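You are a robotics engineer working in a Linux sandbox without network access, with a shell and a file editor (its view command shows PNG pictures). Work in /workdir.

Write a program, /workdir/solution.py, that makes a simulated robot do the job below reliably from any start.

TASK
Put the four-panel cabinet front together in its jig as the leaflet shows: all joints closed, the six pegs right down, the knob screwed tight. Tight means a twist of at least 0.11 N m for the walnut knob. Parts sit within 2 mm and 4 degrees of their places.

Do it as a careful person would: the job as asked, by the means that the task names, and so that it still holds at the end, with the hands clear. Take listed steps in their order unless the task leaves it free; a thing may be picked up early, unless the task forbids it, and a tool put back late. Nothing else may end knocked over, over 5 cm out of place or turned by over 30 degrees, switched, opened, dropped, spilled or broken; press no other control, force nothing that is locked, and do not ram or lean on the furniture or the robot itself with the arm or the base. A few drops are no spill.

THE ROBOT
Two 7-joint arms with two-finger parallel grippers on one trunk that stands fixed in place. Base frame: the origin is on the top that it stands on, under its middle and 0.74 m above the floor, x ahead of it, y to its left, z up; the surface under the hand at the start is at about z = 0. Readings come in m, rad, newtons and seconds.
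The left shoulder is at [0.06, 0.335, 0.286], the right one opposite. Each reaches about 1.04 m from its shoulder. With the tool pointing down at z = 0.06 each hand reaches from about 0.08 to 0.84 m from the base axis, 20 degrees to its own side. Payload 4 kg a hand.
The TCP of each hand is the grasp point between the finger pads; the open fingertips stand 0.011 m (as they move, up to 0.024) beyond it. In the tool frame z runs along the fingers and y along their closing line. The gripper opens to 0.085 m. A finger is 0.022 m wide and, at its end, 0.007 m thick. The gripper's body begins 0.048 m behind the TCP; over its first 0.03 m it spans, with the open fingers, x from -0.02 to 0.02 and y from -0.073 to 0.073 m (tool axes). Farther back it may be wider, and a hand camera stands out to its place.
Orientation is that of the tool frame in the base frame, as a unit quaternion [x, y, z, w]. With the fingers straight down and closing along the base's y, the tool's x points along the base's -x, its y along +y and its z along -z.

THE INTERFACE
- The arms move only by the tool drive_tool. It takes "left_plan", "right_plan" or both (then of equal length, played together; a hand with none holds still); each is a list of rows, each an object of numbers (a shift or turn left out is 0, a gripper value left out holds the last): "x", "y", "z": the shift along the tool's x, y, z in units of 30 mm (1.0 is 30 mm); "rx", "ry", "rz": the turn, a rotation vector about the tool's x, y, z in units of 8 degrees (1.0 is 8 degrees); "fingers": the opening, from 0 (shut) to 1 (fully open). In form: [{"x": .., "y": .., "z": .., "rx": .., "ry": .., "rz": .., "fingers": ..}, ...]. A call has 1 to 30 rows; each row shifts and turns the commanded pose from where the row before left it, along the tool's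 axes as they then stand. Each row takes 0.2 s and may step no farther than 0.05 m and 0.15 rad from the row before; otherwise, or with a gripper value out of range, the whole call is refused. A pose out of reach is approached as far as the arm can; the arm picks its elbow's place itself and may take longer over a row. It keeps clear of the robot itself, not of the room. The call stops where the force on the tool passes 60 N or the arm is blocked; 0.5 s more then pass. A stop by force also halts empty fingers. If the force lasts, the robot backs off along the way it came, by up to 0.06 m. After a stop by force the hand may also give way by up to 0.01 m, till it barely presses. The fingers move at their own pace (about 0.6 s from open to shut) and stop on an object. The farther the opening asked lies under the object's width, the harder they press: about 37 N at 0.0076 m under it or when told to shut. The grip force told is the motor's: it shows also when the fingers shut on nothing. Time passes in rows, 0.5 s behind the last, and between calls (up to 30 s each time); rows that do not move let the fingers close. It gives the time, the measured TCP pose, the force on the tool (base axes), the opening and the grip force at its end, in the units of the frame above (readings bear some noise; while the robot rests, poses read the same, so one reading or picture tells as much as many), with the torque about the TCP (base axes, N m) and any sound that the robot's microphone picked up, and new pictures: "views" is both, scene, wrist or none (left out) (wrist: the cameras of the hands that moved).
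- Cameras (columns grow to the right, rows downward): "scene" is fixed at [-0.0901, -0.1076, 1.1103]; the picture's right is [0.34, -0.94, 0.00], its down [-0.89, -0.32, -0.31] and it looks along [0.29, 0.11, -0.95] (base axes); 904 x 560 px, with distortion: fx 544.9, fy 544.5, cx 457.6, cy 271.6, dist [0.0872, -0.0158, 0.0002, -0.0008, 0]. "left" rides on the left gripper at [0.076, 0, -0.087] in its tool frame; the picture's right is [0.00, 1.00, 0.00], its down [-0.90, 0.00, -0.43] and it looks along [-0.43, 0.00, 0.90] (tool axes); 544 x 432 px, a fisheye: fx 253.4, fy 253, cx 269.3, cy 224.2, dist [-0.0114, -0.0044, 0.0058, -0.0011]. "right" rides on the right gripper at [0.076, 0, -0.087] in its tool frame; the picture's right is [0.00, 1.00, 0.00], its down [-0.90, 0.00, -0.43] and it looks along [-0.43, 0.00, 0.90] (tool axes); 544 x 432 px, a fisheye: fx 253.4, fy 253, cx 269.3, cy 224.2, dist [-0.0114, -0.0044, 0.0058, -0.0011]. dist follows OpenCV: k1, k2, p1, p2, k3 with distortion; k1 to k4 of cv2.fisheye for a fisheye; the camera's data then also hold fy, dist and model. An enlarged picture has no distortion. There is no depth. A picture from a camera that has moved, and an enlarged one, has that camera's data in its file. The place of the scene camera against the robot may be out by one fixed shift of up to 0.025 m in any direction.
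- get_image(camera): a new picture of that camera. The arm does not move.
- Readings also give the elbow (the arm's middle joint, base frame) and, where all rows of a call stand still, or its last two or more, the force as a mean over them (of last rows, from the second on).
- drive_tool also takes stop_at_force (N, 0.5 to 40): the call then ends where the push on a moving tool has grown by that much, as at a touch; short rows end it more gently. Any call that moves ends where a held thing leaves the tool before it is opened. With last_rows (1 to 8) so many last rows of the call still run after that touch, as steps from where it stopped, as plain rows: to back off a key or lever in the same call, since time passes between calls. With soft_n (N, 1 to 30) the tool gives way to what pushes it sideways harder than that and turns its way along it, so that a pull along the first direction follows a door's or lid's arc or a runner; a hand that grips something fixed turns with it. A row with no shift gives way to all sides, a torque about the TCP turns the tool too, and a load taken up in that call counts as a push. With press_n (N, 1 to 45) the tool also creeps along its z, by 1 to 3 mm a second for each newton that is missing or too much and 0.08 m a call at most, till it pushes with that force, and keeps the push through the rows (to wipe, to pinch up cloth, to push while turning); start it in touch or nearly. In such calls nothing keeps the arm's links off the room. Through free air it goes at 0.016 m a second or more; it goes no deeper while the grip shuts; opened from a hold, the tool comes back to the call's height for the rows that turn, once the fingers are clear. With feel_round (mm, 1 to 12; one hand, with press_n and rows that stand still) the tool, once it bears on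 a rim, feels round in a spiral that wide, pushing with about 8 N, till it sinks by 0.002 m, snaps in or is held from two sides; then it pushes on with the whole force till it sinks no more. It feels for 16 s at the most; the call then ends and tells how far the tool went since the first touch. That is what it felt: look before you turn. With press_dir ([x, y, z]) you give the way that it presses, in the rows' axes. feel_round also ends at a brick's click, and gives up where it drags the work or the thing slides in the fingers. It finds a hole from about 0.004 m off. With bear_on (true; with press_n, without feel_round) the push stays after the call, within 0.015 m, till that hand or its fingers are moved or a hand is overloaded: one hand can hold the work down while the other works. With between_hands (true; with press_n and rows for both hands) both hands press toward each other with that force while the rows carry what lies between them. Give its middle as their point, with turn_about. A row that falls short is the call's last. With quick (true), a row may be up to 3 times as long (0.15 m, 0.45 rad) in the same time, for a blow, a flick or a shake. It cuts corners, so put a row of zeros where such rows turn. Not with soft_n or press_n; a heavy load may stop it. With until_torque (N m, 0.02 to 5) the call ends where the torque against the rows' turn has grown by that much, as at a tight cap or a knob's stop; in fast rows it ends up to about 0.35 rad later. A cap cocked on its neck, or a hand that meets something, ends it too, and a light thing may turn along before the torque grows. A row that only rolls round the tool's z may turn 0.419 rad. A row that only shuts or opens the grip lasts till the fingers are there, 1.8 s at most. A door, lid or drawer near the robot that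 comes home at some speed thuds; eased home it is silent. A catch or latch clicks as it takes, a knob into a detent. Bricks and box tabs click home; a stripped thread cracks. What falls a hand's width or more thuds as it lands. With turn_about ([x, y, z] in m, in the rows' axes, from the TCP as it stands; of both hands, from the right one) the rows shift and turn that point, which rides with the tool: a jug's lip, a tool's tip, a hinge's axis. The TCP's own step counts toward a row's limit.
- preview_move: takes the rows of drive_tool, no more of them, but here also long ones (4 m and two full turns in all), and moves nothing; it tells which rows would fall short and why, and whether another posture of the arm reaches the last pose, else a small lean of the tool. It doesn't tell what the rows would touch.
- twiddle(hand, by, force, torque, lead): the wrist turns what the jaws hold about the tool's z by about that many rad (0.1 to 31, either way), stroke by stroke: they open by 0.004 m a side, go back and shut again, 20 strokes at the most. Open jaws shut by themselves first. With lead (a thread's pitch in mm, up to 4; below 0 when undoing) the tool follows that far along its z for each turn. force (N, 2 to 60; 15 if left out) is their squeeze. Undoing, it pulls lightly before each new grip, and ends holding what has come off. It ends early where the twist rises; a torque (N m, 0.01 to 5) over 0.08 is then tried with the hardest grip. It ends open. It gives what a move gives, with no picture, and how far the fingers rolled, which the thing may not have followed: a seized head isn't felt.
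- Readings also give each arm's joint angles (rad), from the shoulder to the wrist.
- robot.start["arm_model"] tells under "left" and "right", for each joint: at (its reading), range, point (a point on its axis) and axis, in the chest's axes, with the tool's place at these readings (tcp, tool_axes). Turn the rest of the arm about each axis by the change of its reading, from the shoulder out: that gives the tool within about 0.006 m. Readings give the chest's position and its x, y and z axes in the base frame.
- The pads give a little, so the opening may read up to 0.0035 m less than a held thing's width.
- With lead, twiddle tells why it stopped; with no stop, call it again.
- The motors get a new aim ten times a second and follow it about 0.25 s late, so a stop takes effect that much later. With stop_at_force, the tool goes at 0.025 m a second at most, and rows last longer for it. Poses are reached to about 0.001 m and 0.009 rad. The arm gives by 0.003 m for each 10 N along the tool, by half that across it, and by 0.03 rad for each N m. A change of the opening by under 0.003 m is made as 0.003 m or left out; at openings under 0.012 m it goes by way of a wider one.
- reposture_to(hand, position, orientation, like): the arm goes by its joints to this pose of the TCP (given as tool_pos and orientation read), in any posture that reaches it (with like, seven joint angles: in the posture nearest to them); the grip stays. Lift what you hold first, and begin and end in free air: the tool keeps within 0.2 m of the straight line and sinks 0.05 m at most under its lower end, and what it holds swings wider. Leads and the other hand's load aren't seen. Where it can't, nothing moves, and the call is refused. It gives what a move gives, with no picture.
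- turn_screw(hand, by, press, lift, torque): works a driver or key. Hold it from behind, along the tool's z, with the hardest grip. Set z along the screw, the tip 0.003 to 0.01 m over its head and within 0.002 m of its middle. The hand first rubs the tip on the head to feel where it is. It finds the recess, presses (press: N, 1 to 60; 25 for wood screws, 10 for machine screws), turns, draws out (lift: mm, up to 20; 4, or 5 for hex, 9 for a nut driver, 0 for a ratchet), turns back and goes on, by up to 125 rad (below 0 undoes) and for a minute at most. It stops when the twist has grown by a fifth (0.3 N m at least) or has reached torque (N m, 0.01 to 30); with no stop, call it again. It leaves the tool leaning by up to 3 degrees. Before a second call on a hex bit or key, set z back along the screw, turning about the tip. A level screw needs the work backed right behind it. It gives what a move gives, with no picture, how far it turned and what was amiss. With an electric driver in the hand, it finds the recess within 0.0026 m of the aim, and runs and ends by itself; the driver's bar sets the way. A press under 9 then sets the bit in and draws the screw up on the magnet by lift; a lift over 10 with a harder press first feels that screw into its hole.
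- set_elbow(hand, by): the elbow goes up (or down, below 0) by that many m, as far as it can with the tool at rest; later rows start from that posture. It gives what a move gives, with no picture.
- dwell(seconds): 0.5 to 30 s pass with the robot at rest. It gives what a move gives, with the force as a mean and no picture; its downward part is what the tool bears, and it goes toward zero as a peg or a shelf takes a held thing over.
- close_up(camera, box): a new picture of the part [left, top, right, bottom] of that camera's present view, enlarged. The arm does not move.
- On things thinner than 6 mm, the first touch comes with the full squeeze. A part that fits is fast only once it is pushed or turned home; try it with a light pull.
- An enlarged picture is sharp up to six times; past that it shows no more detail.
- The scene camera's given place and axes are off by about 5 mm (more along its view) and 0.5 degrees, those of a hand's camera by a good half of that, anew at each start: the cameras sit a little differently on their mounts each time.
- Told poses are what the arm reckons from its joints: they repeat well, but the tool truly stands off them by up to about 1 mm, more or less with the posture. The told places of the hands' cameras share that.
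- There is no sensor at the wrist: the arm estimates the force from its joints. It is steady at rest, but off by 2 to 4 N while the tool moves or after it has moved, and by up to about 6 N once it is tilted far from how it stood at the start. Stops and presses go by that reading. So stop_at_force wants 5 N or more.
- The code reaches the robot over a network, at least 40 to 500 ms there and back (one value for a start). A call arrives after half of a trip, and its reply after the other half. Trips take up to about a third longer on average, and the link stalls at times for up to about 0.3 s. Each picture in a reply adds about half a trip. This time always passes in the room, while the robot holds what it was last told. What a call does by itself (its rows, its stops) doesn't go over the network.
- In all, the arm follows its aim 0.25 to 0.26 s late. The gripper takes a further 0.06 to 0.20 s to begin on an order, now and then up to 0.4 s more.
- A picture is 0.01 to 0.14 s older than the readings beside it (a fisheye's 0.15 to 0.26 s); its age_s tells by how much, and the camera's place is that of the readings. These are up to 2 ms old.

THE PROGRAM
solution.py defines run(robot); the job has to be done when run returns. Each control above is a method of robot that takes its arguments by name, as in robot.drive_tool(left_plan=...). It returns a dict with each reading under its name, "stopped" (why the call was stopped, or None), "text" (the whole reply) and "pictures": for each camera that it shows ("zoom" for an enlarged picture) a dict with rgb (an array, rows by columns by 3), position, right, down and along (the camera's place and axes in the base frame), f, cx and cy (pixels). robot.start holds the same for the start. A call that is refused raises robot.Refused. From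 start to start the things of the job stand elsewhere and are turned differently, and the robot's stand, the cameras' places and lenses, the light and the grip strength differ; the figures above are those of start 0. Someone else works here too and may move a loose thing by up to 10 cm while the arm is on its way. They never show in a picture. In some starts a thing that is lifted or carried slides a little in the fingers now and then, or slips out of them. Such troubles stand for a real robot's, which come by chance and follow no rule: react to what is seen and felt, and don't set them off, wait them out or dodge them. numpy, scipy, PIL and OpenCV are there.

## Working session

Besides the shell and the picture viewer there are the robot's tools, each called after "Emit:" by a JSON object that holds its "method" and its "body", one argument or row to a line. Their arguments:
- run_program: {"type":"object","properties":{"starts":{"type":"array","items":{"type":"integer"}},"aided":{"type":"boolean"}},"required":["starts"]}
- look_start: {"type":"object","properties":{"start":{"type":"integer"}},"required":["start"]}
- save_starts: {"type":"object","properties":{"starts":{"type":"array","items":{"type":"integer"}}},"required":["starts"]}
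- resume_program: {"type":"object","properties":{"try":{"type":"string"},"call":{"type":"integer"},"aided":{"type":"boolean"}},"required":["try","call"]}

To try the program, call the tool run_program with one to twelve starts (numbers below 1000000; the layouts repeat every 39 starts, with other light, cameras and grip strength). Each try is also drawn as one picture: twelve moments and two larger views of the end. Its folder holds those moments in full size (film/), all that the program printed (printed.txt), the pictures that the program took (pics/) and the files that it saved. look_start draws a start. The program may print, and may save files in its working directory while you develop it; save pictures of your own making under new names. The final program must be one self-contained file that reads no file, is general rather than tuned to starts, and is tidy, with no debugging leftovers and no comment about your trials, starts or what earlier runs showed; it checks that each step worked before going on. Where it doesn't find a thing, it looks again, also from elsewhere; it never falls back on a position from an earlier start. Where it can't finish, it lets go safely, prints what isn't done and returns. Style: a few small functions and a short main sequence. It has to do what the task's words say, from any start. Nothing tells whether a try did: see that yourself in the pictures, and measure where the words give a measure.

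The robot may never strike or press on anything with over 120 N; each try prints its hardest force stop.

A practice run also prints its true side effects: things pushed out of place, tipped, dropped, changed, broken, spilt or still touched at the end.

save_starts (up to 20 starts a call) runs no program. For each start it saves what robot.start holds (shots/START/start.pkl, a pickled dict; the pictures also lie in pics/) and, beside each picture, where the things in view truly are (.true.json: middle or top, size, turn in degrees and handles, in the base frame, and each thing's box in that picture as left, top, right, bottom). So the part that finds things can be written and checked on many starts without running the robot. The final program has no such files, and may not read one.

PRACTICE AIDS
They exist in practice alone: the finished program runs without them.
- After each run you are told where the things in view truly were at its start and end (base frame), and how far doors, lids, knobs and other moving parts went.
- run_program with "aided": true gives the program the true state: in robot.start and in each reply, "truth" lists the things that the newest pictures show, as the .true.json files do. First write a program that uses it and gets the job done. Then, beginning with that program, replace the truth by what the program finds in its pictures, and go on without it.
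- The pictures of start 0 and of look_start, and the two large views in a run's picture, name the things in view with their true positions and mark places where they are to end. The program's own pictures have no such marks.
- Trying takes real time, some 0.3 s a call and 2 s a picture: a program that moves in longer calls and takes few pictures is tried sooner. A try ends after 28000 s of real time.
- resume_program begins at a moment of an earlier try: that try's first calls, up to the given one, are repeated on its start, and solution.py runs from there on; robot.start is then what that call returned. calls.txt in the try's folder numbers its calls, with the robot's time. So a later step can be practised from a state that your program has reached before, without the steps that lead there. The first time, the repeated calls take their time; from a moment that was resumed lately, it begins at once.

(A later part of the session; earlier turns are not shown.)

View /workdir/tmp/a.jpg

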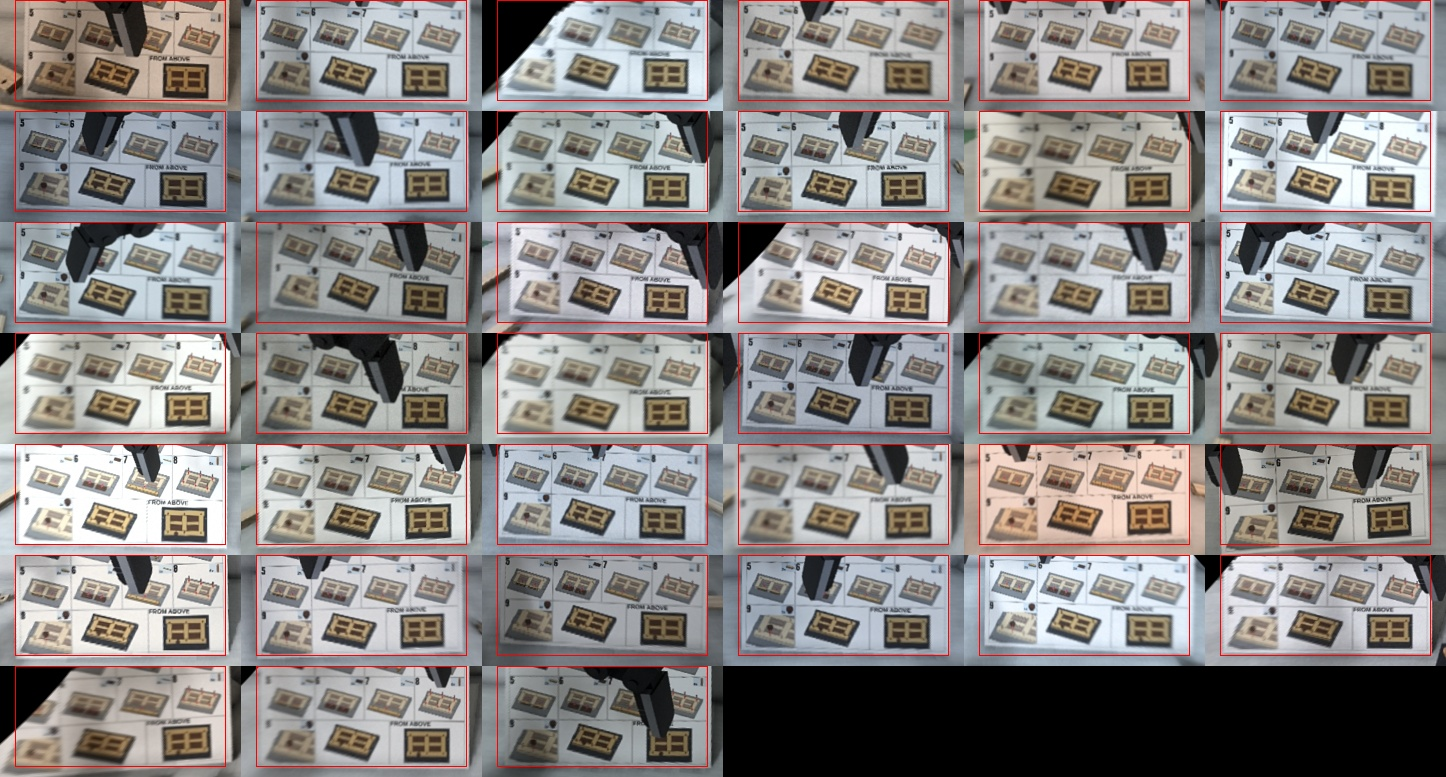

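```bash
cd /workdir && ls && wc -l src/*.py && cat mk.sh && cat src/a_motion.py
```

```text
__pycache__
dev_log.py
dev_x.py
mk.sh
pics
runs
shots
solution.py
src
start0
tmp
  229 src/a_motion.py
  168 src/b_world.py
  108 src/c_view.py
  155 src/d_find.py
  118 src/e_measure.py
  167 src/f_handle.py
  945 total
#!/bin/bash
# mk.sh [dev files...]
cd /workdir; cat src/*.py "$@" > solution.py; python3 -m py_compile solution.py && wc -l solution.py; date
"""Puts the four-panel cabinet front together in its jig.

Lengths are in millimetres, turns of poses in degrees, joint angles in radians, poses are 4 x 4 matrices.
A part's frame lies on its underside, with x along it and y towards its grooved side.
The jig's frame lies on the bench amid its four screws, with x towards the fence.
"""
import itertools
from dataclasses import dataclass, field

import cv2
import numpy as np
from numpy.linalg import inv, norm
from scipy.optimize import least_squares
from scipy.spatial.transform import Rotation


class Trouble(Exception):
    """A step could not be done, or did not come out right."""


# ---------------------------------------------------------------- geometry

def pose(x=0., y=0., z=0., yaw=0., tilt=0.):
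    """A frame at x, y, z, turned about the vertical and then tilted about its own y axis."""
    a, b = np.radians([yaw, tilt])
    ca, sa, cb, sb = np.cos(a), np.sin(a), np.cos(b), np.sin(b)
    return np.array([[ca * cb, -sa, ca * sb, x], [sa * cb, ca, sa * sb, y], [-sb, 0, cb, z], [0, 0, 0, 1]])


def rigid(shift, turn):
    """A pose from a shift and a rotation vector."""
    frame = pose(*shift)
    frame[:3, :3] = cv2.Rodrigues(np.array(turn, float))[0]
    return frame


def between(a, b):
    """The shift and the rotation vector that lead from pose a to pose b, in a's axes."""
    return (b[:3, 3] - a[:3, 3]) @ a[:3, :3], cv2.Rodrigues(a[:3, :3].T @ b[:3, :3])[0].ravel()


def carry(frame, points):
    """Points given in a frame, as seen from outside it."""
    return np.asarray(points, float) @ frame[:3, :3].T + frame[:3, 3]


def yaw_of(frame):
    return np.degrees(np.arctan2(-frame[0, 1], frame[1, 1]))


def wrapped(angle, period=360.):
    return (angle + period / 2) % period - period / 2


def straight(start, *stations, step=40.):
    """Poses, one for each row of a move, along straight lines from start through the stations."""
    poses = []
    for a, b in zip((start,) + stations, stations):
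        shift, turn = between(a, b)
        count = int(max(norm(shift) / step, norm(turn) / 0.13)) + 1
        poses += [a @ rigid(shift * i / count, turn * i / count) for i in range(1, count + 1)]
    return poses


def box(frame, x, y, z):
    """A box as (middle frame, half sizes), from its spans in a frame."""
    spans = np.array([x, y, z], float)
    return frame @ pose(*spans.mean(1)), np.ptp(spans, axis=1) / 2


def box_gaps(balls, boxes):
    """The gap between each ball (x, y, z, radius) and the box nearest to it."""
    frames, halves = (np.array(column) for column in zip(*boxes))
    local = np.abs((balls[None, :, :3] - frames[:, None, :3, 3]) @ frames[:, :3, :3])
    return norm(np.maximum(local - halves[:, None], 0), axis=2).min(0) - balls[:, 3]


def ball_gap(a, b):
    """The least gap between two sets of balls."""
    a, b = a[..., :, None, :], b[..., None, :, :]
    return (norm(a[..., :3] - b[..., :3], axis=-1) - a[..., 3] - b[..., 3]).min()


# ---------------------------------------------------------------- one arm

def finger_reach(opening):
    """How far the fingertips stand beyond the TCP; the fingers swing on links of 57 mm."""
    return np.sqrt(57 ** 2 - ((opening - 13) / 2) ** 2) - 33


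def hand_balls(opening):
    """Balls that cover fingers, gripper, cameras and wrist, in the tool frame."""
    tip, y = finger_reach(opening), opening / 2
    finger = [(x, y + 4, tip - back, 4) for x in (-7.5, 0, 7.5) for back in (4, 12, 20)]
    finger += [(0, y + 7, tip - 36, 12), (0, y + 10, tip - 52, 17), (0, 30 + y / 2, -63, 23)]
    palm = [(0, 0, -72, 28), (78, 0, -105, 28), (52, -25, -168, 32), (52, 25, -168, 32)]
    wrist = [(0, 0, -back, 43) for back in (110, 160, 210, 260)]
    return np.array(finger + [(x, -y, z, r) for x, y, z, r in finger] + palm + wrist, float)


class Arm:
    """One arm's kinematics, its commanded pose and its latest readings."""

    MARGINS = np.array([.15, .15, .15, .115, .15, .13, .15])
    LINK_BALLS = [(1, 0, 60), (1, 80, 52), (2, 170, 48), (2, 260, 48), (2, 340, 50), (3, 420, 60),
                  (3, 500, 48), (4, 580, 44), (4, 660, 44), (5, 735, 52)]

    def __init__(self, robot, name):
        self.robot, self.name, self.side = robot, name, 1 if name == 'left' else -1
        model = robot.start['arm_model'][name]
        chest = pose(*np.multiply(robot.start['chest position'], 1000))
        chest[:3, :3] = np.transpose(robot.start['chest axes'])
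        tool = pose(*np.multiply(model['tcp'], 1000))
        tool[:3, :3] = Rotation.from_matrix(np.transpose(model['tool_axes'])).as_matrix()
        self.set_axes(model['axis'] @ chest[:3, :3].T, carry(chest, np.multiply(model['point'], 1000)))
        upright = self.frames(-np.array(model['at']))
        self.set_axes(*self.moved_axes(upright))
        self.tool_upright = upright[-1] @ chest @ tool
        self.limits = np.array(model['range']) + self.MARGINS[:, None] * [1, -1]
        self.shoulder = np.r_[self.points[0, :2], self.points[1, 2]]
        self.column = np.array([(*self.shoulder[:2], z, 48) for z in np.arange(0, 260, 30)])
        self.read(robot.start)
        self.aim, self.load, self.mount = self.measured, np.empty((0, 4)), MOUNT
        self.jig, self.tint = None, 0.

    def set_axes(self, axes, points):
        self.axes, self.points = axes / norm(axes, axis=1, keepdims=True), points
        self.twists = np.zeros((7, 4, 4))
        self.twists[:, :3, :3] = np.cross(np.eye(3), self.axes[:, None])
        self.twists[:, :3, 3] = np.cross(points, self.axes)

    def moved_axes(self, frames):
        turns = frames[:, :3, :3]
        return (turns @ self.axes[..., None])[..., 0], (turns @ self.points[..., None])[..., 0] + frames[:, :3, 3]

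    def frames(self, joints):
        """How far each link has moved from where it is when the arm stands upright."""
        q = joints[:, None, None]
        steps = np.eye(4) + np.sin(q) * self.twists + (1 - np.cos(q)) * (self.twists @ self.twists)
        return np.array(list(itertools.accumulate(steps, np.matmul)))

    def tool(self, joints):
        return self.frames(joints)[-1] @ self.tool_upright

    def balls(self, joints, opening):
        """Balls round the links, then round the hand and its load."""
        frames = self.frames(joints)
        links = [(*carry(frames[i], self.shoulder + [0, 0, up]), r) for i, up, r in self.LINK_BALLS]
        hand = np.vstack([hand_balls(opening), self.load])
        return np.vstack([links, np.c_[carry(frames[-1] @ self.tool_upright, hand[:, :3]), hand[:, 3]]])

    def solve(self, joints, target):
        """The posture that the least joint motion leads to at the target, or None."""
        for _ in range(8):
            frames = self.frames(joints)
            tool = frames[-1] @ self.tool_upright
            shift, turn = between(tool, target)
            if norm(shift) < .5 and norm(turn) < .003:
                inside = np.all((self.limits[:, 0] < joints) & (joints < self.limits[:, 1]))
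                return joints if inside else None
            axes, points = self.moved_axes(frames)
            jacobian = np.c_[np.cross(axes, tool[:3, 3] - points) / 1000, axes]
            error = np.r_[tool[:3, :3] @ shift / 1000, tool[:3, :3] @ turn]
            joints = joints + jacobian @ np.linalg.solve(jacobian.T @ jacobian + 1e-5 * np.eye(6), error)
        return None

    def follow(self, joints, poses):
        """The postures that drive_tool goes through along the poses, or None if it cannot."""
        path = [joints]
        for target in poses:
            path.append(self.solve(path[-1], target))
            if path[-1] is None or np.abs(path[-1] - path[-2]).max() > .45:
                return None
        return path

    def postures(self, target):
        """Postures that reach the target, the one with the highest elbow first."""
        upper, fore, hand = np.diff([*self.points[[1, 3, 5], 2], self.tool_upright[2, 3]])
        line = carry(target, [0, 0, -hand]) - self.shoulder
        bend = (line @ line - upper ** 2 - fore ** 2) / (2 * upper * fore)
        if not np.cos(self.limits[3, 1]) < bend < .97:
            return
        bend, sense = np.arccos(bend), np.sign(self.axes[:, 2])
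        for swivel in (0, .5, -.5, 1., -1.):
            x, y, z = fore * np.sin(bend) * np.cos(swivel), fore * np.sin(bend) * np.sin(swivel), upper + fore * np.cos(bend)
            out = np.sqrt(max(line[:2] @ line[:2] - y * y, 1))
            joints = np.array([np.arctan2(line[1], line[0]) - np.arctan2(y, out),
                               np.arctan2(out, line[2]) - np.arctan2(x, z), swivel, bend, 0, 0, 0])
            joints[[0, 2]] *= sense[[0, 2]]
            rest = self.frames(joints)[3, :3, :3].T @ target[:3, :3] @ self.tool_upright[:3, :3].T
            roll = wrapped(np.arctan2(rest[1, 2], rest[0, 2]), np.pi)
            rest = pose(yaw=-np.degrees(roll))[:3, :3] @ rest
            joints[4:] = roll * sense[4], np.arctan2(rest[0, 2], rest[2, 2]), np.arctan2(rest[1, 0], rest[1, 1]) * sense[6]
            joints = self.solve(joints, target)
            if joints is not None:
                yield joints

    def read(self, reply):
        self.reply = reply
        self.joints = np.array(reply[self.name + '_joint angles'])
        self.opening = 1000 * reply[self.name + '_width']
        self.force = np.array(reply[self.name + '_force'])
        self.measured = pose(*np.multiply(reply[self.name + '_tool_pos'], 1000))
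        self.measured[:3, :3] = Rotation.from_quat(reply[self.name + '_orientation']).as_matrix()

    def drive(self, poses, opening=None, **options):
        """Plays the poses as rows and keeps track of the commanded pose. True if nothing stopped the arm."""
        for first in range(0, len(poses), 30):
            batch, rows = poses[first:first + 30], []
            for a, b in zip([self.aim] + batch, batch):
                shift, turn = between(a, b)
                rows.append(dict(zip(('x', 'y', 'z', 'rx', 'ry', 'rz'), np.r_[shift / 30, np.degrees(turn) / 8].tolist())))
            if opening is not None:
                rows[0]['fingers'] = float(np.clip(opening / 85, 0, 1))
            self.read(self.robot.drive_tool(**{self.name + '_plan': rows}, **options))
            if self.reply['stopped']:
                self.aim = self.measured
                return False
            self.aim = batch[-1]
        return True

    def reposture(self, target, joints):
        try:
            self.read(self.robot.reposture_to(hand=self.name, position=(target[:3, 3] / 1000).tolist(), like=joints.tolist(),
                                              orientation=Rotation.from_matrix(target[:3, :3]).as_quat().tolist()))
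        except self.robot.Refused as refusal:
            raise Trouble(f'the {self.name} arm cannot change its posture: {refusal}')
        self.aim = self.measured if self.reply['stopped'] else target
        return not self.reply['stopped']
```

```bash
cd /workdir && cat src/b_world.py src/c_view.py
```

```text
# ---------------------------------------------------------------- the things and the room

BOARD = 12.
SHAPES = {
    'stile': [((-138, 138), (-16, 16), (0, 20))],
    'rail': [((-53, 53), (-16, 16), (0, 20)), ((-73, 73), (-9, 9), (6, 14))],
    'muntin': [((-40.8, 40.8), (-11, 11), (0, 20)), ((-46.5, 46.5), (-5, 5), (6, 14))],
    'panel': [((-46.3, 46.3), (-26.25, 26.25), (6.3, 14)), ((-30.5, 30.5), (-11, 11), (0, 19))],
    'knob': [((-14, 14), (-14, 14), (0, 29.5))],
    'peg': [((-4, 4), (-4, 4), (0, 42))],
    'rack': [((-104.5, 104.5), (-20, 20), (0, 24))],
    'jig': [((-86.5, 147), (-157.5, 157.5), (0, BOARD)), ((126, 147), (-157.5, 157.5), (0, 29)),
            ((101, 126), (138.5, 157.5), (0, 22)), ((101, 126), (-157.5, -138.5), (0, 22)),
            ((6, 47.5), (130.4, 162), (0, 22)), ((6, 47.5), (-162, -130.4), (0, 22))],
}
HOLES = {'stile': [(-114, 5, 20), (0, 5, 20), (114, 5, 20)], 'rail': [(-64, 0, 14), (64, 0, 14)]}
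STUD = (-57, -5, 20)
SCREWS = np.array([(x, y, 12.7) for x in (-76.4, 76.4) for y in (-146.8, 146.8)])
DOWN = pose(tilt=180)
OVERHEAD = [box(pose(), (-2000, 2000), (-2000, 2000), (0, 56))]


@dataclass(eq=False)
class Part:
    kind: str
    frame: np.ndarray = None
    name: str = ''
    fitted: bool = False

    def boxes(self):
        stud = [box(self.frame @ pose(*STUD), (-3, 3), (-3, 3), (0, 8))] if self.name == 'knob stile' else []
        return [box(self.frame, *spans) for spans in SHAPES[self.kind]] + stud

    def corners(self, margin=0.):
        low, high = np.min(SHAPES[self.kind], (0, 2)) - [margin, margin, 0], np.max(SHAPES[self.kind], (0, 2)) + [margin, margin, 0]
        return carry(self.frame, list(itertools.product(*zip(low, high))))


@dataclass
class Bench:
    """All that is known of the workplace."""
    robot: object
    arms: list
    jig: Part = None
    leaflet: np.ndarray = None
    parts: list = field(default_factory=list)

    def other(self, arm):
        return self.arms[arm is self.arms[0]]

    def room(self):
        """Boxes for the bench top, the trunk, the walls and the leaflet's stand."""
        jig, far = self.jig.frame, 2000
        return [box(pose(), (-far, far), (-far, far), (-far, -1)), box(pose(), (-110, 46), (-46, 46), (0, 120)),
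                box(pose(tilt=-15), (-200, 30), (-60, 60), (150, 1000)), box(jig, (-far, far), (-far, -598), (0, far)),
                box(jig, (425, far), (-far, far), (0, far)), box(self.leaflet, (-8, 335), (-214, 214), (-300, 0))]

    def things(self, but=None):
        return [b for part in [self.jig] + self.parts if part is not but and part.frame is not None for b in part.boxes()]


# ---------------------------------------------------------------- moving through free air

def rest_pose(bench, arm):
    """High up at the arm's own side, out of the other arm's way."""
    y = 560 if arm.side > 0 else min(bench.jig.frame[1, 3] - 420, -320)
    return pose(380, y, 400, 180 + np.degrees(np.arctan2(y - arm.shoulder[1], 320)), 25) @ DOWN


def parked(bench, arm):
    return norm(between(arm.aim, rest_pose(bench, arm))[0]) < 30


def making_way(bench, arm):
    """Balls round an arm as it stands while the other one works."""
    return arm.balls(arm.joints if parked(bench, arm) else next(arm.postures(rest_pose(bench, arm))), 85)


def keeps_clear(bench, arm, path, opening, boxes, neighbour):
    """Whether the arm and its load stay off the boxes, the room and the robot in all postures of a path."""
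    balls = np.array([arm.balls(joints, opening) for joints in path])
    flat = balls.reshape(-1, 4)
    own = np.concatenate([np.tile(arm.column, (len(path), 1, 1)), balls[:, :4]], axis=1)
    return (np.all(box_gaps(flat, bench.room() + boxes) > flat[:, 3] / 4) and ball_gap(flat, neighbour) > 20
            and ball_gap(flat, bench.other(arm).column) > 8 and ball_gap(balls[:, len(arm.LINK_BALLS):], own) > 8)


def joint_line(a, b):
    return list(np.linspace(a, b, int(np.abs(b - a).max() / .04) + 2))


def thinned(start, poses):
    """As few of the poses as rows of allowed length need."""
    kept = [start]
    for this, ahead in zip(poses, poses[1:]):
        shift, turn = between(kept[-1], ahead)
        if norm(shift) > 48 or norm(turn) > .145:
            kept.append(this)
    return kept[1:] + poses[-1:]


def ways(arm, start, goal):
    """Ways between two postures, each as the postures to go through, the most direct first."""
    yield [start, goal]
    yield [start, *(next(arm.postures(pose(z=90) @ arm.tool(q)), q) for q in (start, goal)), goal]
    for swing in np.random.default_rng(0).normal(size=(60, 7)) * np.linspace(.15, .6, 60)[:, None]:
        yield [start, np.clip((start + goal) / 2 + swing - [0, .2, 0, .1, 0, 0, 0], *arm.limits.T), goal]


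def workable(bench, arm, joints, work, opening, boxes, neighbour):
    """Whether the arm, from this posture, can go straight through the poses of the work."""
    path = arm.follow(joints, straight(arm.tool(joints), *work, step=15))
    return path is not None and keeps_clear(bench, arm, path, opening, boxes, neighbour)


def reachable(bench, arm, target, work=(), opening=85., boxes=OVERHEAD):
    neighbour = making_way(bench, bench.other(arm))
    return any(workable(bench, arm, joints, work, opening, boxes, neighbour) for joints in arm.postures(target))


def move(bench, arm, target, work=(), opening=85., boxes=OVERHEAD):
    """Takes the hand to the target, into a posture from which the work can follow with that opening among the boxes."""
    other = bench.other(arm)
    neighbour, width = other.balls(other.joints, 85), arm.opening if len(arm.load) else 85

    def clear(path):
        return keeps_clear(bench, arm, path, width, OVERHEAD, neighbour)

    for goal in arm.postures(target):
        if not workable(bench, arm, goal, work, opening, boxes, neighbour):
            continue
        for way in ways(arm, arm.joints, goal):
            line = [joints for a, b in zip(way, way[1:]) for joints in joint_line(a, b)[1:]]
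            if not clear(line[::-2]):
                continue
            poses = thinned(arm.aim, [arm.tool(joints) for joints in line] + [target])
            path, fingers = arm.follow(arm.joints, poses), None if len(arm.load) else 85
            if path and abs(path[-1][2] - goal[2]) < 1 and clear(path[1:]) and workable(bench, arm, path[-1], work, opening, boxes, neighbour):
                arrived = arm.drive(poses, fingers)
            else:
                arrived = all(arm.reposture(arm.tool(joints), joints) for joints in way[1:]) and arm.drive([target], fingers)
            if not arrived:
                raise Trouble(f'the {arm.name} arm was stopped on its way: {arm.reply["stopped"]}')
            return
    raise Trouble(f'the {arm.name} arm has no clear way')


def park(bench, arm):
    other = bench.other(arm)
    if not parked(bench, arm):
        if not keeps_clear(bench, arm, [arm.joints], arm.opening, [], other.balls(other.joints, 85)):
            arm.drive(straight(arm.aim, pose(y=-40 * arm.side, z=20) @ arm.aim))
        move(bench, arm, rest_pose(bench, arm))


def travel(bench, arm, target, *demands):
    """Like move, with the other arm making way first."""
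    park(bench, bench.other(arm))
    move(bench, arm, target, *demands)


def awkwardness(bench, arm, tool):
    """A measure of how ill a pose suits an arm: far off, with a twisted wrist, or only after a change of arms."""
    out = tool[:2, 3] - arm.shoulder[:2]
    twist = wrapped(yaw_of(tool) - 180 - np.degrees(np.arctan2(out[1], out[0])))
    return max(norm(out) - 450, 0) / 120 + (twist / 130) ** 2 + .7 * parked(bench, arm)


# ---------------------------------------------------------------- pictures

MOUNT = pose(76.2, 0, -87, tilt=-25.47) @ pose(yaw=90)


def grid(frame, x, y, z, step):
    """Points of a flat patch in a frame; rows run along its x and columns along its y."""
    xs, ys = (np.arange(low, high + step / 2, step) for low, high in (x, y))
    return carry(frame, np.stack(np.broadcast_arrays(xs[:, None], ys, float(z)), axis=-1))


def project(lens, points):
    """The pixels of points given in the camera's frame."""
    off_axis = np.maximum(norm(points[..., :2], axis=-1, keepdims=True), 1e-9)
    angle = np.arctan2(off_axis, points[..., 2:])
    if lens.get('model') == 'fisheye':
        radius = angle * np.polyval([*lens['dist'][::-1], 1], angle ** 2)
    else:
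        radius = np.tan(np.minimum(angle, 1.5))
    return points[..., :2] / off_axis * radius * [lens['f'], lens.get('fy', lens['f'])] + [lens['cx'], lens['cy']]


def crossed(eye, points, boxes):
    """Which of the sight lines from the eye to the points pass through one of the boxes."""
    hit = np.zeros(points.shape[:-1], bool)
    for frame, half in boxes:
        start = carry(inv(frame), eye)
        rays = carry(inv(frame), points) - start + 1e-9
        near, far = (-half * np.sign(rays) - start) / rays, (half * np.sign(rays) - start) / rays
        hit |= np.maximum(near.max(-1), 0) < np.minimum(far.min(-1), 1)
    return hit


def in_sight(tool, points, opening, blockers):
    """Which points the camera of a hand at this pose sees, past its own fingers and the blocking balls."""
    rays = carry(inv(tool), points) - MOUNT[:3, 3]
    ranges = norm(rays, axis=-1, keepdims=True)
    _, down, along = np.moveaxis(rays / ranges @ MOUNT[:3, :3], -1, 0)
    seen = (along > .48) & (down > -.73)
    for x, last, inner in ((14, finger_reach(opening) + 3, 3), (-12, finger_reach(opening) + 3, 3), (20, -10, 22), (20, -31, 50)):
        share = (x - MOUNT[0, 3]) / np.minimum(rays[..., 0], -1e-6)
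        y, z = np.abs(rays[..., 1] * share) - opening / 2, MOUNT[2, 3] + rays[..., 2] * share
        seen &= ~((share < 1) & (z < last) & (y > -inner) & (y < 26 - z / 2))
    middles = carry(inv(tool), blockers[:, :3]) - MOUNT[:3, 3]
    along = rays / ranges @ middles.T
    near = np.sum(middles ** 2, axis=1) - along ** 2 < (blockers[:, 3] + 4) ** 2
    return seen & ~np.any(near & (along > 0) & (along < ranges), axis=-1)


class View:
    """A hand camera's picture with the pose that it was taken from."""

    def __init__(self, bench, arm, picture):
        other = bench.other(arm)
        balls = np.vstack([arm.column, arm.balls(arm.joints, 85)[:6], other.column, other.balls(other.joints, 85)])
        self.arm, self.picture, self.opening, self.blockers = arm, picture, arm.opening, balls[balls[:, 3] > 10]
        self.tool, self.camera = arm.measured, arm.measured @ arm.mount

    def pixels(self, points):
        return project(self.picture, carry(inv(self.camera), points))

    def rgb(self, points):
        """Red, green and blue at a two-dimensional array of points."""
        image = self.picture['rgb'].astype(np.float32)
        return np.moveaxis(cv2.remap(image, self.pixels(points).astype(np.float32), None, cv2.INTER_LINEAR), -1, 0)

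    def colours(self, points):
        """Brightness, warmth and greenness, on a logarithmic scale so that shade leaves the last two alone."""
        red, green, blue = np.log(self.rgb(points) + 6)
        return np.array([(red + green + blue) / 3, red - blue, green - (red + blue) / 2])

    def sees(self, points):
        pixels = self.pixels(points)
        inside = np.all((pixels > 1) & (pixels < np.array(self.picture['rgb'].shape[1::-1]) - 2), axis=-1)
        return inside & in_sight(self.tool, points, self.opening, self.blockers)


def look(bench, arm, points=None):
    """A new picture: the whole view, or enlarged to the given points."""
    if points is None:
        return View(bench, arm, bench.robot.get_image(camera=arm.name)['pictures'][arm.name])
    lens = bench.robot.start['pictures'][arm.name]
    pixels = project(lens, carry(inv(arm.measured @ arm.mount), points)).reshape(-1, 2)
    size = np.array(lens['rgb'].shape[1::-1])
    low = np.clip(pixels.min(0), 0, size - 40).astype(int)
    high = np.clip(pixels.max(0), low + 40, size).astype(int)
    return View(bench, arm, bench.robot.close_up(camera=arm.name, box=[*low.tolist(), *high.tolist()])['pictures']['zoom'])


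def camera_at(eye, yaw, tilt=0.):
    """The tool pose that puts the hand's camera at the place eye."""
    return pose(*eye, yaw, tilt) @ DOWN @ pose(*-MOUNT[:3, 3])


def look_at(bench, points, eyes, enlarged=True):
    """A picture of the points from the first of the places eyes that a camera can get to and see them from, or None."""
    blockers = np.vstack([arm.column for arm in bench.arms])
    for eye in eyes:
        if crossed(np.array(eye), points, bench.room()[1:]).any():
            continue
        choices = [(arm, camera_at(eye, yaw)) for arm in bench.arms for yaw in range(0, 360, 30)]
        for arm, tool in sorted(choices, key=lambda choice: awkwardness(bench, *choice)):
            if in_sight(tool, points, 85, blockers).all() and reachable(bench, arm, tool):
                travel(bench, arm, tool)
                return look(bench, arm, points if enlarged else None)
    return None
```

```bash
cd /workdir && cat src/d_find.py src/e_measure.py
```

```text
# ---------------------------------------------------------------- finding things on the bench

MAP_X, MAP_Y, MAP_STEP = (-30, 750), (-840, 750), 3.
MATERIAL = {'jig': 'dark', 'rack': 'dark', 'stile': 'pine', 'rail': 'pine', 'muntin': 'pine', 'panel': 'walnut', 'knob': 'walnut'}
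LEAFLET_MARKS = [((15, 72), (-168, -86), -1), ((30, 70), (-8, 60), -1), ((12, 70), (-74, -40), 1),
                 ((12, 72), (-204, -180), 1), ((55, 80), (72, 95), 1), ((0, 6), (-170, 60), 1)]


def soft(value, width):
    return np.clip(value / width, -1, 1)


def material_maps(bench, views):
    """For each material a map of the bench: 1 where it lies, -1 where it does not, 0 where nothing was seen."""
    points, total, weights = grid(pose(), MAP_X, MAP_Y, 17, MAP_STEP), 0, 1e-30
    for view in views:
        eye, seen = view.camera[:3, 3], view.sees(points)
        if bench.jig:
            seen &= ~crossed(eye, points, bench.room()[1:]) & (carry(inv(bench.jig.frame), points)[..., 1] < 595)
        colours, ranges, glare = view.colours(points), norm(points - eye, axis=-1), view.rgb(points).max(0) > 243
        top = np.median(colours[:, seen & ~glare & (colours[0] > np.percentile(colours[0, seen & ~glare], 70) - .4)], axis=1)
        weight = seen * np.where(glare, .03, 1) * (eye[2] / ranges) ** 6 / ranges ** 2
        total, weights, view.arm.tint = total + weight * (colours - top[:, None, None]), weights + weight, top[1]
    bright, warm, green = (cv2.GaussianBlur(layer, (0, 0), .6) for layer in total / weights)
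    wood, walnut = soft(warm - .11, .06), soft(-green - .015 - (bright + .1) / 30, .015)
    maps = {'pine': np.minimum(wood, -walnut), 'walnut': np.minimum(wood, walnut),
            'dark': np.maximum(soft(-bright - .65, .2), soft(warm - .5, .1))}
    return {name: (layer * (weights > 1e-20)).astype(np.float32) for name, layer in maps.items()}


def footprint(kind, points, margin=0.):
    """Which points, given in a part's frame, lie in its outline from above."""
    x, y = points[..., 0], points[..., 1]
    if kind == 'knob':
        return np.hypot(x, y) < 14 + margin
    return np.any([(x > a - margin) & (x < b + margin) & (y > c - margin) & (y < d + margin)
                   for (a, b), (c, d), _ in SHAPES[kind]], axis=0)


def covered(part, margin=0.):
    return footprint(part.kind, grid(inv(part.frame), MAP_X, MAP_Y, 0, MAP_STEP), margin)


def best_match(layer, kind):
    """The place on a map that looks most like the outline of this kind of thing, and how much (1 at best)."""
    reach = MAP_STEP * ((np.hypot(*np.abs(SHAPES[kind]).max((0, 2))[:2]) + 12) // MAP_STEP)
    best = -1, None
    for yaw in {'knob': [0], 'jig': range(-12, 13, 2), 'stile': range(0, 180, 2)}.get(kind, range(0, 180, 4)):
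        points = grid(pose(yaw=-yaw), (-reach, reach), (-reach, reach), 0, MAP_STEP)
        inner, outer = footprint(kind, points), footprint(kind, points, 11) & ~footprint(kind, points, 2)
        scores = cv2.filter2D(layer, -1, (inner / inner.sum() - outer / outer.sum()) / 2, borderType=cv2.BORDER_CONSTANT)
        _, score, _, (column, row) = cv2.minMaxLoc(scores)
        if score > best[0]:
            best = score, pose(MAP_X[0] + row * MAP_STEP, MAP_Y[0] + column * MAP_STEP, 0, yaw)
    return best


def find_jig(bench, views):
    """Finds the jig roughly in the hands' first pictures, or else from farther back."""
    for arm in bench.arms + [None]:
        score, frame = best_match(material_maps(bench, views)['dark'], 'jig')
        if score > .5:
            return Part('jig', frame)
        if arm:
            arm.drive(straight(arm.aim, pose(-60, 0, 50) @ arm.aim))
            views.append(look(bench, arm))
    raise Trouble('the jig is not to be seen')


def find_leaflet(bench, views):
    """The plane of the leaflet that leans behind the jig, found by the two dark drawings at its foot."""
    patches = [(grid(pose(), up, across, 0, 8).reshape(-1, 3), sign) for up, across, sign in LEAFLET_MARKS]
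    marks, signs = np.vstack([p for p, _ in patches]), np.concatenate([[sign] * len(p) for p, sign in patches])
    best = np.array([226., 0, 0])
    for steps in ([0], range(-200, 201, 10), [0]), (range(-24, 25, 8), (-8, 0, 8), range(-9, 10, 3)):
        guesses = best + list(itertools.product(*steps))
        frames = [bench.jig.frame @ pose(x, y, 7, yaw, -60) for x, y, yaw in guesses]
        points, scores = np.array([carry(frame, marks) for frame in frames]), 0
        for view in views:
            bright, seen = view.colours(points)[0], view.sees(points)
            scores = scores + np.sum(soft(bright - np.log(np.percentile(view.picture['rgb'], 80)) + .4, .25) * signs * seen, axis=1)
        best = guesses[np.argmax(scores)]
    return frames[np.argmax(scores)]


def find_parts(bench, views, wanted=None):
    """Seeks the wanted part and all that are no longer where they were; returns those that it could not find."""
    maps = material_maps(bench, views)
    parts = [part for part in bench.parts if part.kind in MATERIAL]
    sought = [part for part in parts if part is wanted or part.frame is None
              or not part.fitted and maps[MATERIAL[part.kind]][covered(part)].mean() < -.2]
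    maps['dark'][covered(bench.jig, 5)] = -1
    missing = []
    for part in sorted(parts, key=lambda part: part in sought):
        if part in sought:
            score, frame = best_match(maps[MATERIAL[part.kind]], part.kind)
            if score < .55:
                missing.append(part)
                continue
            on_board = footprint('jig', carry(inv(bench.jig.frame), frame[:3, 3]))
            part.frame, part.name = pose(z=BOARD * on_board) @ frame, ''
        for layer in maps.values():
            layer[covered(part, 5)] = -1
    return missing


def looks(bench, arm, stations, points=None):
    """Pictures with the hand's camera at or over each of the stations (x, y, z, yaw) that it can get to."""
    for x, y, z, yaw in stations:
        tool = next((t for t in (camera_at((x, y, z + up), yaw) for up in (0, 60)) if reachable(bench, arm, t)), None)
        if tool is not None:
            travel(bench, arm, tool)
            yield look(bench, arm, points)


def survey(bench, arm, shift=0.):
    """Pictures of the arm's half of the bench."""
    y = bench.jig.frame[1, 3]
    stations = [(x + shift, y + arm.side * (out - shift), 370, 180) for x, out in ((600, 360), (350, 360), (290, 60))]
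    return list(looks(bench, arm, stations))


def screw_sightings(view, jig, reach=20):
    """The jig's screws that a picture shows, each as (number, its line of sight in the camera's frame)."""
    radii = norm(grid(pose(), (-6, 6), (-6, 6), 0, .25), axis=-1)
    ring = cv2.GaussianBlur(((radii > 1.6) & (radii < 3.6)).astype(np.float32), (0, 0), 2)
    for number, screw in enumerate(SCREWS):
        points = grid(jig @ pose(*screw), (-reach - 6, reach + 6), (-reach - 6, reach + 6), 0, .25)
        scores = cv2.matchTemplate(view.rgb(points).mean(0), ring, cv2.TM_CCOEFF_NORMED)
        _, score, _, (column, row) = cv2.minMaxLoc(scores)
        patch = points[row:row + 49:24, column:column + 49:24]
        if score > .6 and view.sees(patch).all():
            yield number, carry(inv(view.camera), patch[1, 1])


def calibrate(bench, arm):
    """Finds how the hand's camera truly sits, and where the jig is, from the jig's screws seen from several sides."""
    jig, sightings = bench.jig.frame, []
    stations = (10, -20, 290, 270), (30, -30, 220, 225), (0, 0, 200, 180), (110, -60, 300, 180), (30, 30, 220, 135), (10, 20, 290, 90)
    stations = [(*carry(jig, (x, y * arm.side, z)), yaw * arm.side) for x, y, z, yaw in stations]
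    for view in looks(bench, arm, stations, carry(jig, SCREWS * [1.3, 1.15, 1])):
        sightings += [(view.tool, *sighting) for sighting in screw_sightings(view, jig)]
    if len(sightings) < 12:
        raise Trouble("the jig's screws are not to be seen")

    def misses(guess):
        mount, screws = arm.mount @ rigid(guess[:3], guess[3:6] / 100), carry(jig @ pose(*guess[6:]), SCREWS)
        seen = [(carry(inv(tool @ mount), screws[number]), line) for tool, number, line in sightings]
        return np.r_[np.ravel([(point - line * point[2] / line[2])[:2] for point, line in seen]), guess[:6] / 20, guess[8] * 3]

    found = least_squares(misses, np.zeros(10), loss='soft_l1', f_scale=.3).x
    arm.mount = arm.mount @ rigid(found[:3], found[3:6] / 100)
    arm.jig = bench.jig.frame = jig @ pose(*found[6:])


# ---------------------------------------------------------------- measuring a part from close by

def circle(x, y, z, radius, sense):
    """Edge points round a circle, as rows of (x, y, z, normal x, normal y)."""
    angles = np.linspace(0, 2 * np.pi, 24, endpoint=False)
    return [(x + radius * c, y + radius * s, z, sense * c, sense * s) for c, s in zip(np.cos(angles), np.sin(angles))]


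def outline(kind):
    """Edge points round a part's top faces, their normals pointing off the wood."""
    if kind in ('knob', 'peg'):
        return np.array(circle(0, 0, 25, 13.9, 1) if kind == 'knob' else circle(0, 0, 40, 4, 1))
    edges = []
    for (_, length), (_, width), (_, top) in SHAPES[kind]:
        for sign in (-1, 1):
            edges += [(x, sign * width, top, 0, sign) for x in np.linspace(2 - length, length - 2, 36)]
            edges += [(sign * length, y, top, sign, 0) for y in np.linspace(1.5 - width, width - 1.5, 14)]
    return np.array(edges)


def visible_edges(bench, view, part):
    """The edge points that stand free in the picture, with a last column: 1 if something dark lies behind them."""
    eye, edges = view.camera[:3, 3], outline(part.kind)
    beside = carry(part.frame, edges[:, :3] + np.c_[1.5 * edges[:, 3:], np.zeros(len(edges))])
    behind = eye + (beside - eye) * eye[2] / (eye[2] - beside[:, 2:])
    board, *blocks = bench.jig.boxes()
    others = [b for other in bench.parts if other is not part and other.kind != 'rack' for b in other.boxes()]
    if part.kind in ('knob', 'peg'):
        free = np.sum((carry(inv(part.frame), eye) - edges[:, :3])[:, :2] * edges[:, 3:], axis=1) < 5
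    else:
        free = ~crossed(eye, behind, part.boxes() + others + blocks)
    dark = crossed(eye, behind, [board]) & (part.kind not in ('knob', 'peg'))
    edges = np.c_[edges, dark][free]
    if part.name or part.kind == 'rail':
        holes = np.array([(*edge, 1) for hole in HOLES.get(part.kind, []) for edge in circle(*hole, 4.5, -1)]).reshape(-1, 6)
        edges = np.vstack([edges, holes[~crossed(eye, carry(part.frame, holes[:, :3] + [0, 0, .5]), part.boxes() + others)]])
    points = carry(part.frame, edges[:, :3])
    margins = points[:, None] + 4 * np.array([(1, 0, 0), (-1, 0, 0), (0, 1, 0), (0, -1, 0)])
    return edges[view.sees(margins).all(1) & ~crossed(eye, points, bench.room()[1:])]


def contrasts(view, frames, edges, gap):
    """For each frame and edge point, how much more like wood the picture is just inside the edge than just outside."""
    steps = np.c_[gap * edges[:, 3:5], np.zeros(len(edges))]
    sides = []
    for points in (edges[:, :3] - steps, edges[:, :3] + steps):
        red, _, blue = view.rgb(points @ frames[:, :3, :3].transpose(0, 2, 1) + frames[:, None, :3, 3])
        sides.append(np.where(edges[:, 5], red / 3, np.clip(red - blue * np.exp(view.arm.tint), -5, 35)))
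    return sides[0] - sides[1]


def measure(bench, view, part, reach=12.):
    """Moves the part's frame to where the picture shows its edges. False, and no change, if they are not there."""
    before = part.frame
    for step, count in ((reach / 6, 6), (.7, 3), (.2, 4)):
        edges = visible_edges(bench, view, part)
        if len(edges) < 8:
            part.frame = before
            return False
        middle = edges[:, :2].mean(0)
        turns = np.arange(-3, 4) * np.degrees(step / np.ptp(edges[:, 0]) * 2) if np.ptp(edges[:, 0]) > 30 else [0]
        moves = np.array(list(itertools.product(*[np.arange(-count, count + 1) * step] * 2, turns)))
        frames = part.frame @ np.array([pose(*middle + (x, y), 0, yaw) for x, y, yaw in moves]) @ pose(*-middle)
        scores = contrasts(view, frames, edges, max(step, .5)).mean(1) - norm(moves, axis=1) / step * .01
        part.frame = frames[np.argmax(scores)]
    clear = contrasts(view, part.frame[None], edges, 1.2)[0] > 6
    if all(clear[group].mean() > .55 for group in (np.abs(edges[:, 3]) > .7, np.abs(edges[:, 4]) > .7) if group.sum() > 5):
        return True
    part.frame = before
    return False


def overhead_of(part, offsets):
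    """Places for a camera, from offsets (along, across, up) in a part's frame."""
    return [carry(part.frame, offset) for offset in offsets]


def stile_marks(bench, stile):
    """Turns the stile's frame so that y points to its holes' side, and tells how much its top shows of a brass stud."""
    places = [(x, y, z) for z in (260, 340) for x in (0, 60, -60) for y in (0, 80, -80)]
    view = look_at(bench, stile.corners(12), overhead_of(stile, places))
    if view is None or not measure(bench, view, stile):
        raise Trouble('a stile is not where it was seen')
    sides = [stile.frame, stile.frame @ pose(yaw=180)]
    stile.frame = min(sides, key=lambda frame: sum(view.colours(grid(frame @ pose(*hole), (-2, 2), (-2, 2), 0, .5))[0].mean()
                                                   for hole in HOLES['stile']))
    warm = cv2.GaussianBlur(view.colours(grid(stile.frame @ pose(*STUD), (-15, 15), (-8, 8), 3, .5))[1], (0, 0), 2)
    return warm.max() - np.median(warm)


def groove_mark(bench, rail, side):
    """How much darker the middle of a rail's side face is than its rims, or None if no camera can see it."""
    face = rail.frame @ pose(0, 16 * side) @ rigid((0, 0, 0), (np.pi / 2, 0, 0))
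    places = [(x, side * y, z) for y, z in ((170, 190), (210, 260), (130, 220)) for x in (0, 90, -90, 170, -170)]
    view = look_at(bench, rail.corners(12), overhead_of(rail, places))
    if view is None:
        return None
    if not measure(bench, view, rail):
        raise Trouble('a rail is not where it was seen')
    face = rail.frame @ pose(0, 16 * side) @ rigid((0, 0, 0), (np.pi / 2, 0, 0))
    bright = np.median(view.colours(grid(face, (-46, 46), (0, 20), 0, .5))[0], axis=0)
    return bright[32:38].mean() - bright[19:27].mean()


def identify(bench):
    """Tells the stiles apart, and the rails, and which of their sides are grooved."""
    stiles = [part for part in bench.parts if part.kind == 'stile' and not part.name]
    for stile, _ in sorted(((stile, stile_marks(bench, stile)) for stile in stiles), key=lambda pair: pair[1]):
        stile.name = 'knob stile' if any(part.name == 'plain stile' for part in bench.parts) else 'plain stile'
    rails = [part for part in bench.parts if part.kind == 'rail' and not part.name]
    marks = {rail: [groove_mark(bench, rail, side) for side in (1, -1)] for rail in rails}
    marks = {rail: [.2 if mark is None else mark for mark in pair] for rail, pair in marks.items()}
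    for rail in sorted(rails, key=lambda rail: -min(marks[rail])):
        rail.name = 'end rail' if any(part.name == 'middle rail' for part in bench.parts) else 'middle rail'
        if marks[rail][1] > marks[rail][0]:
            rail.frame = rail.frame @ pose(yaw=180)
```

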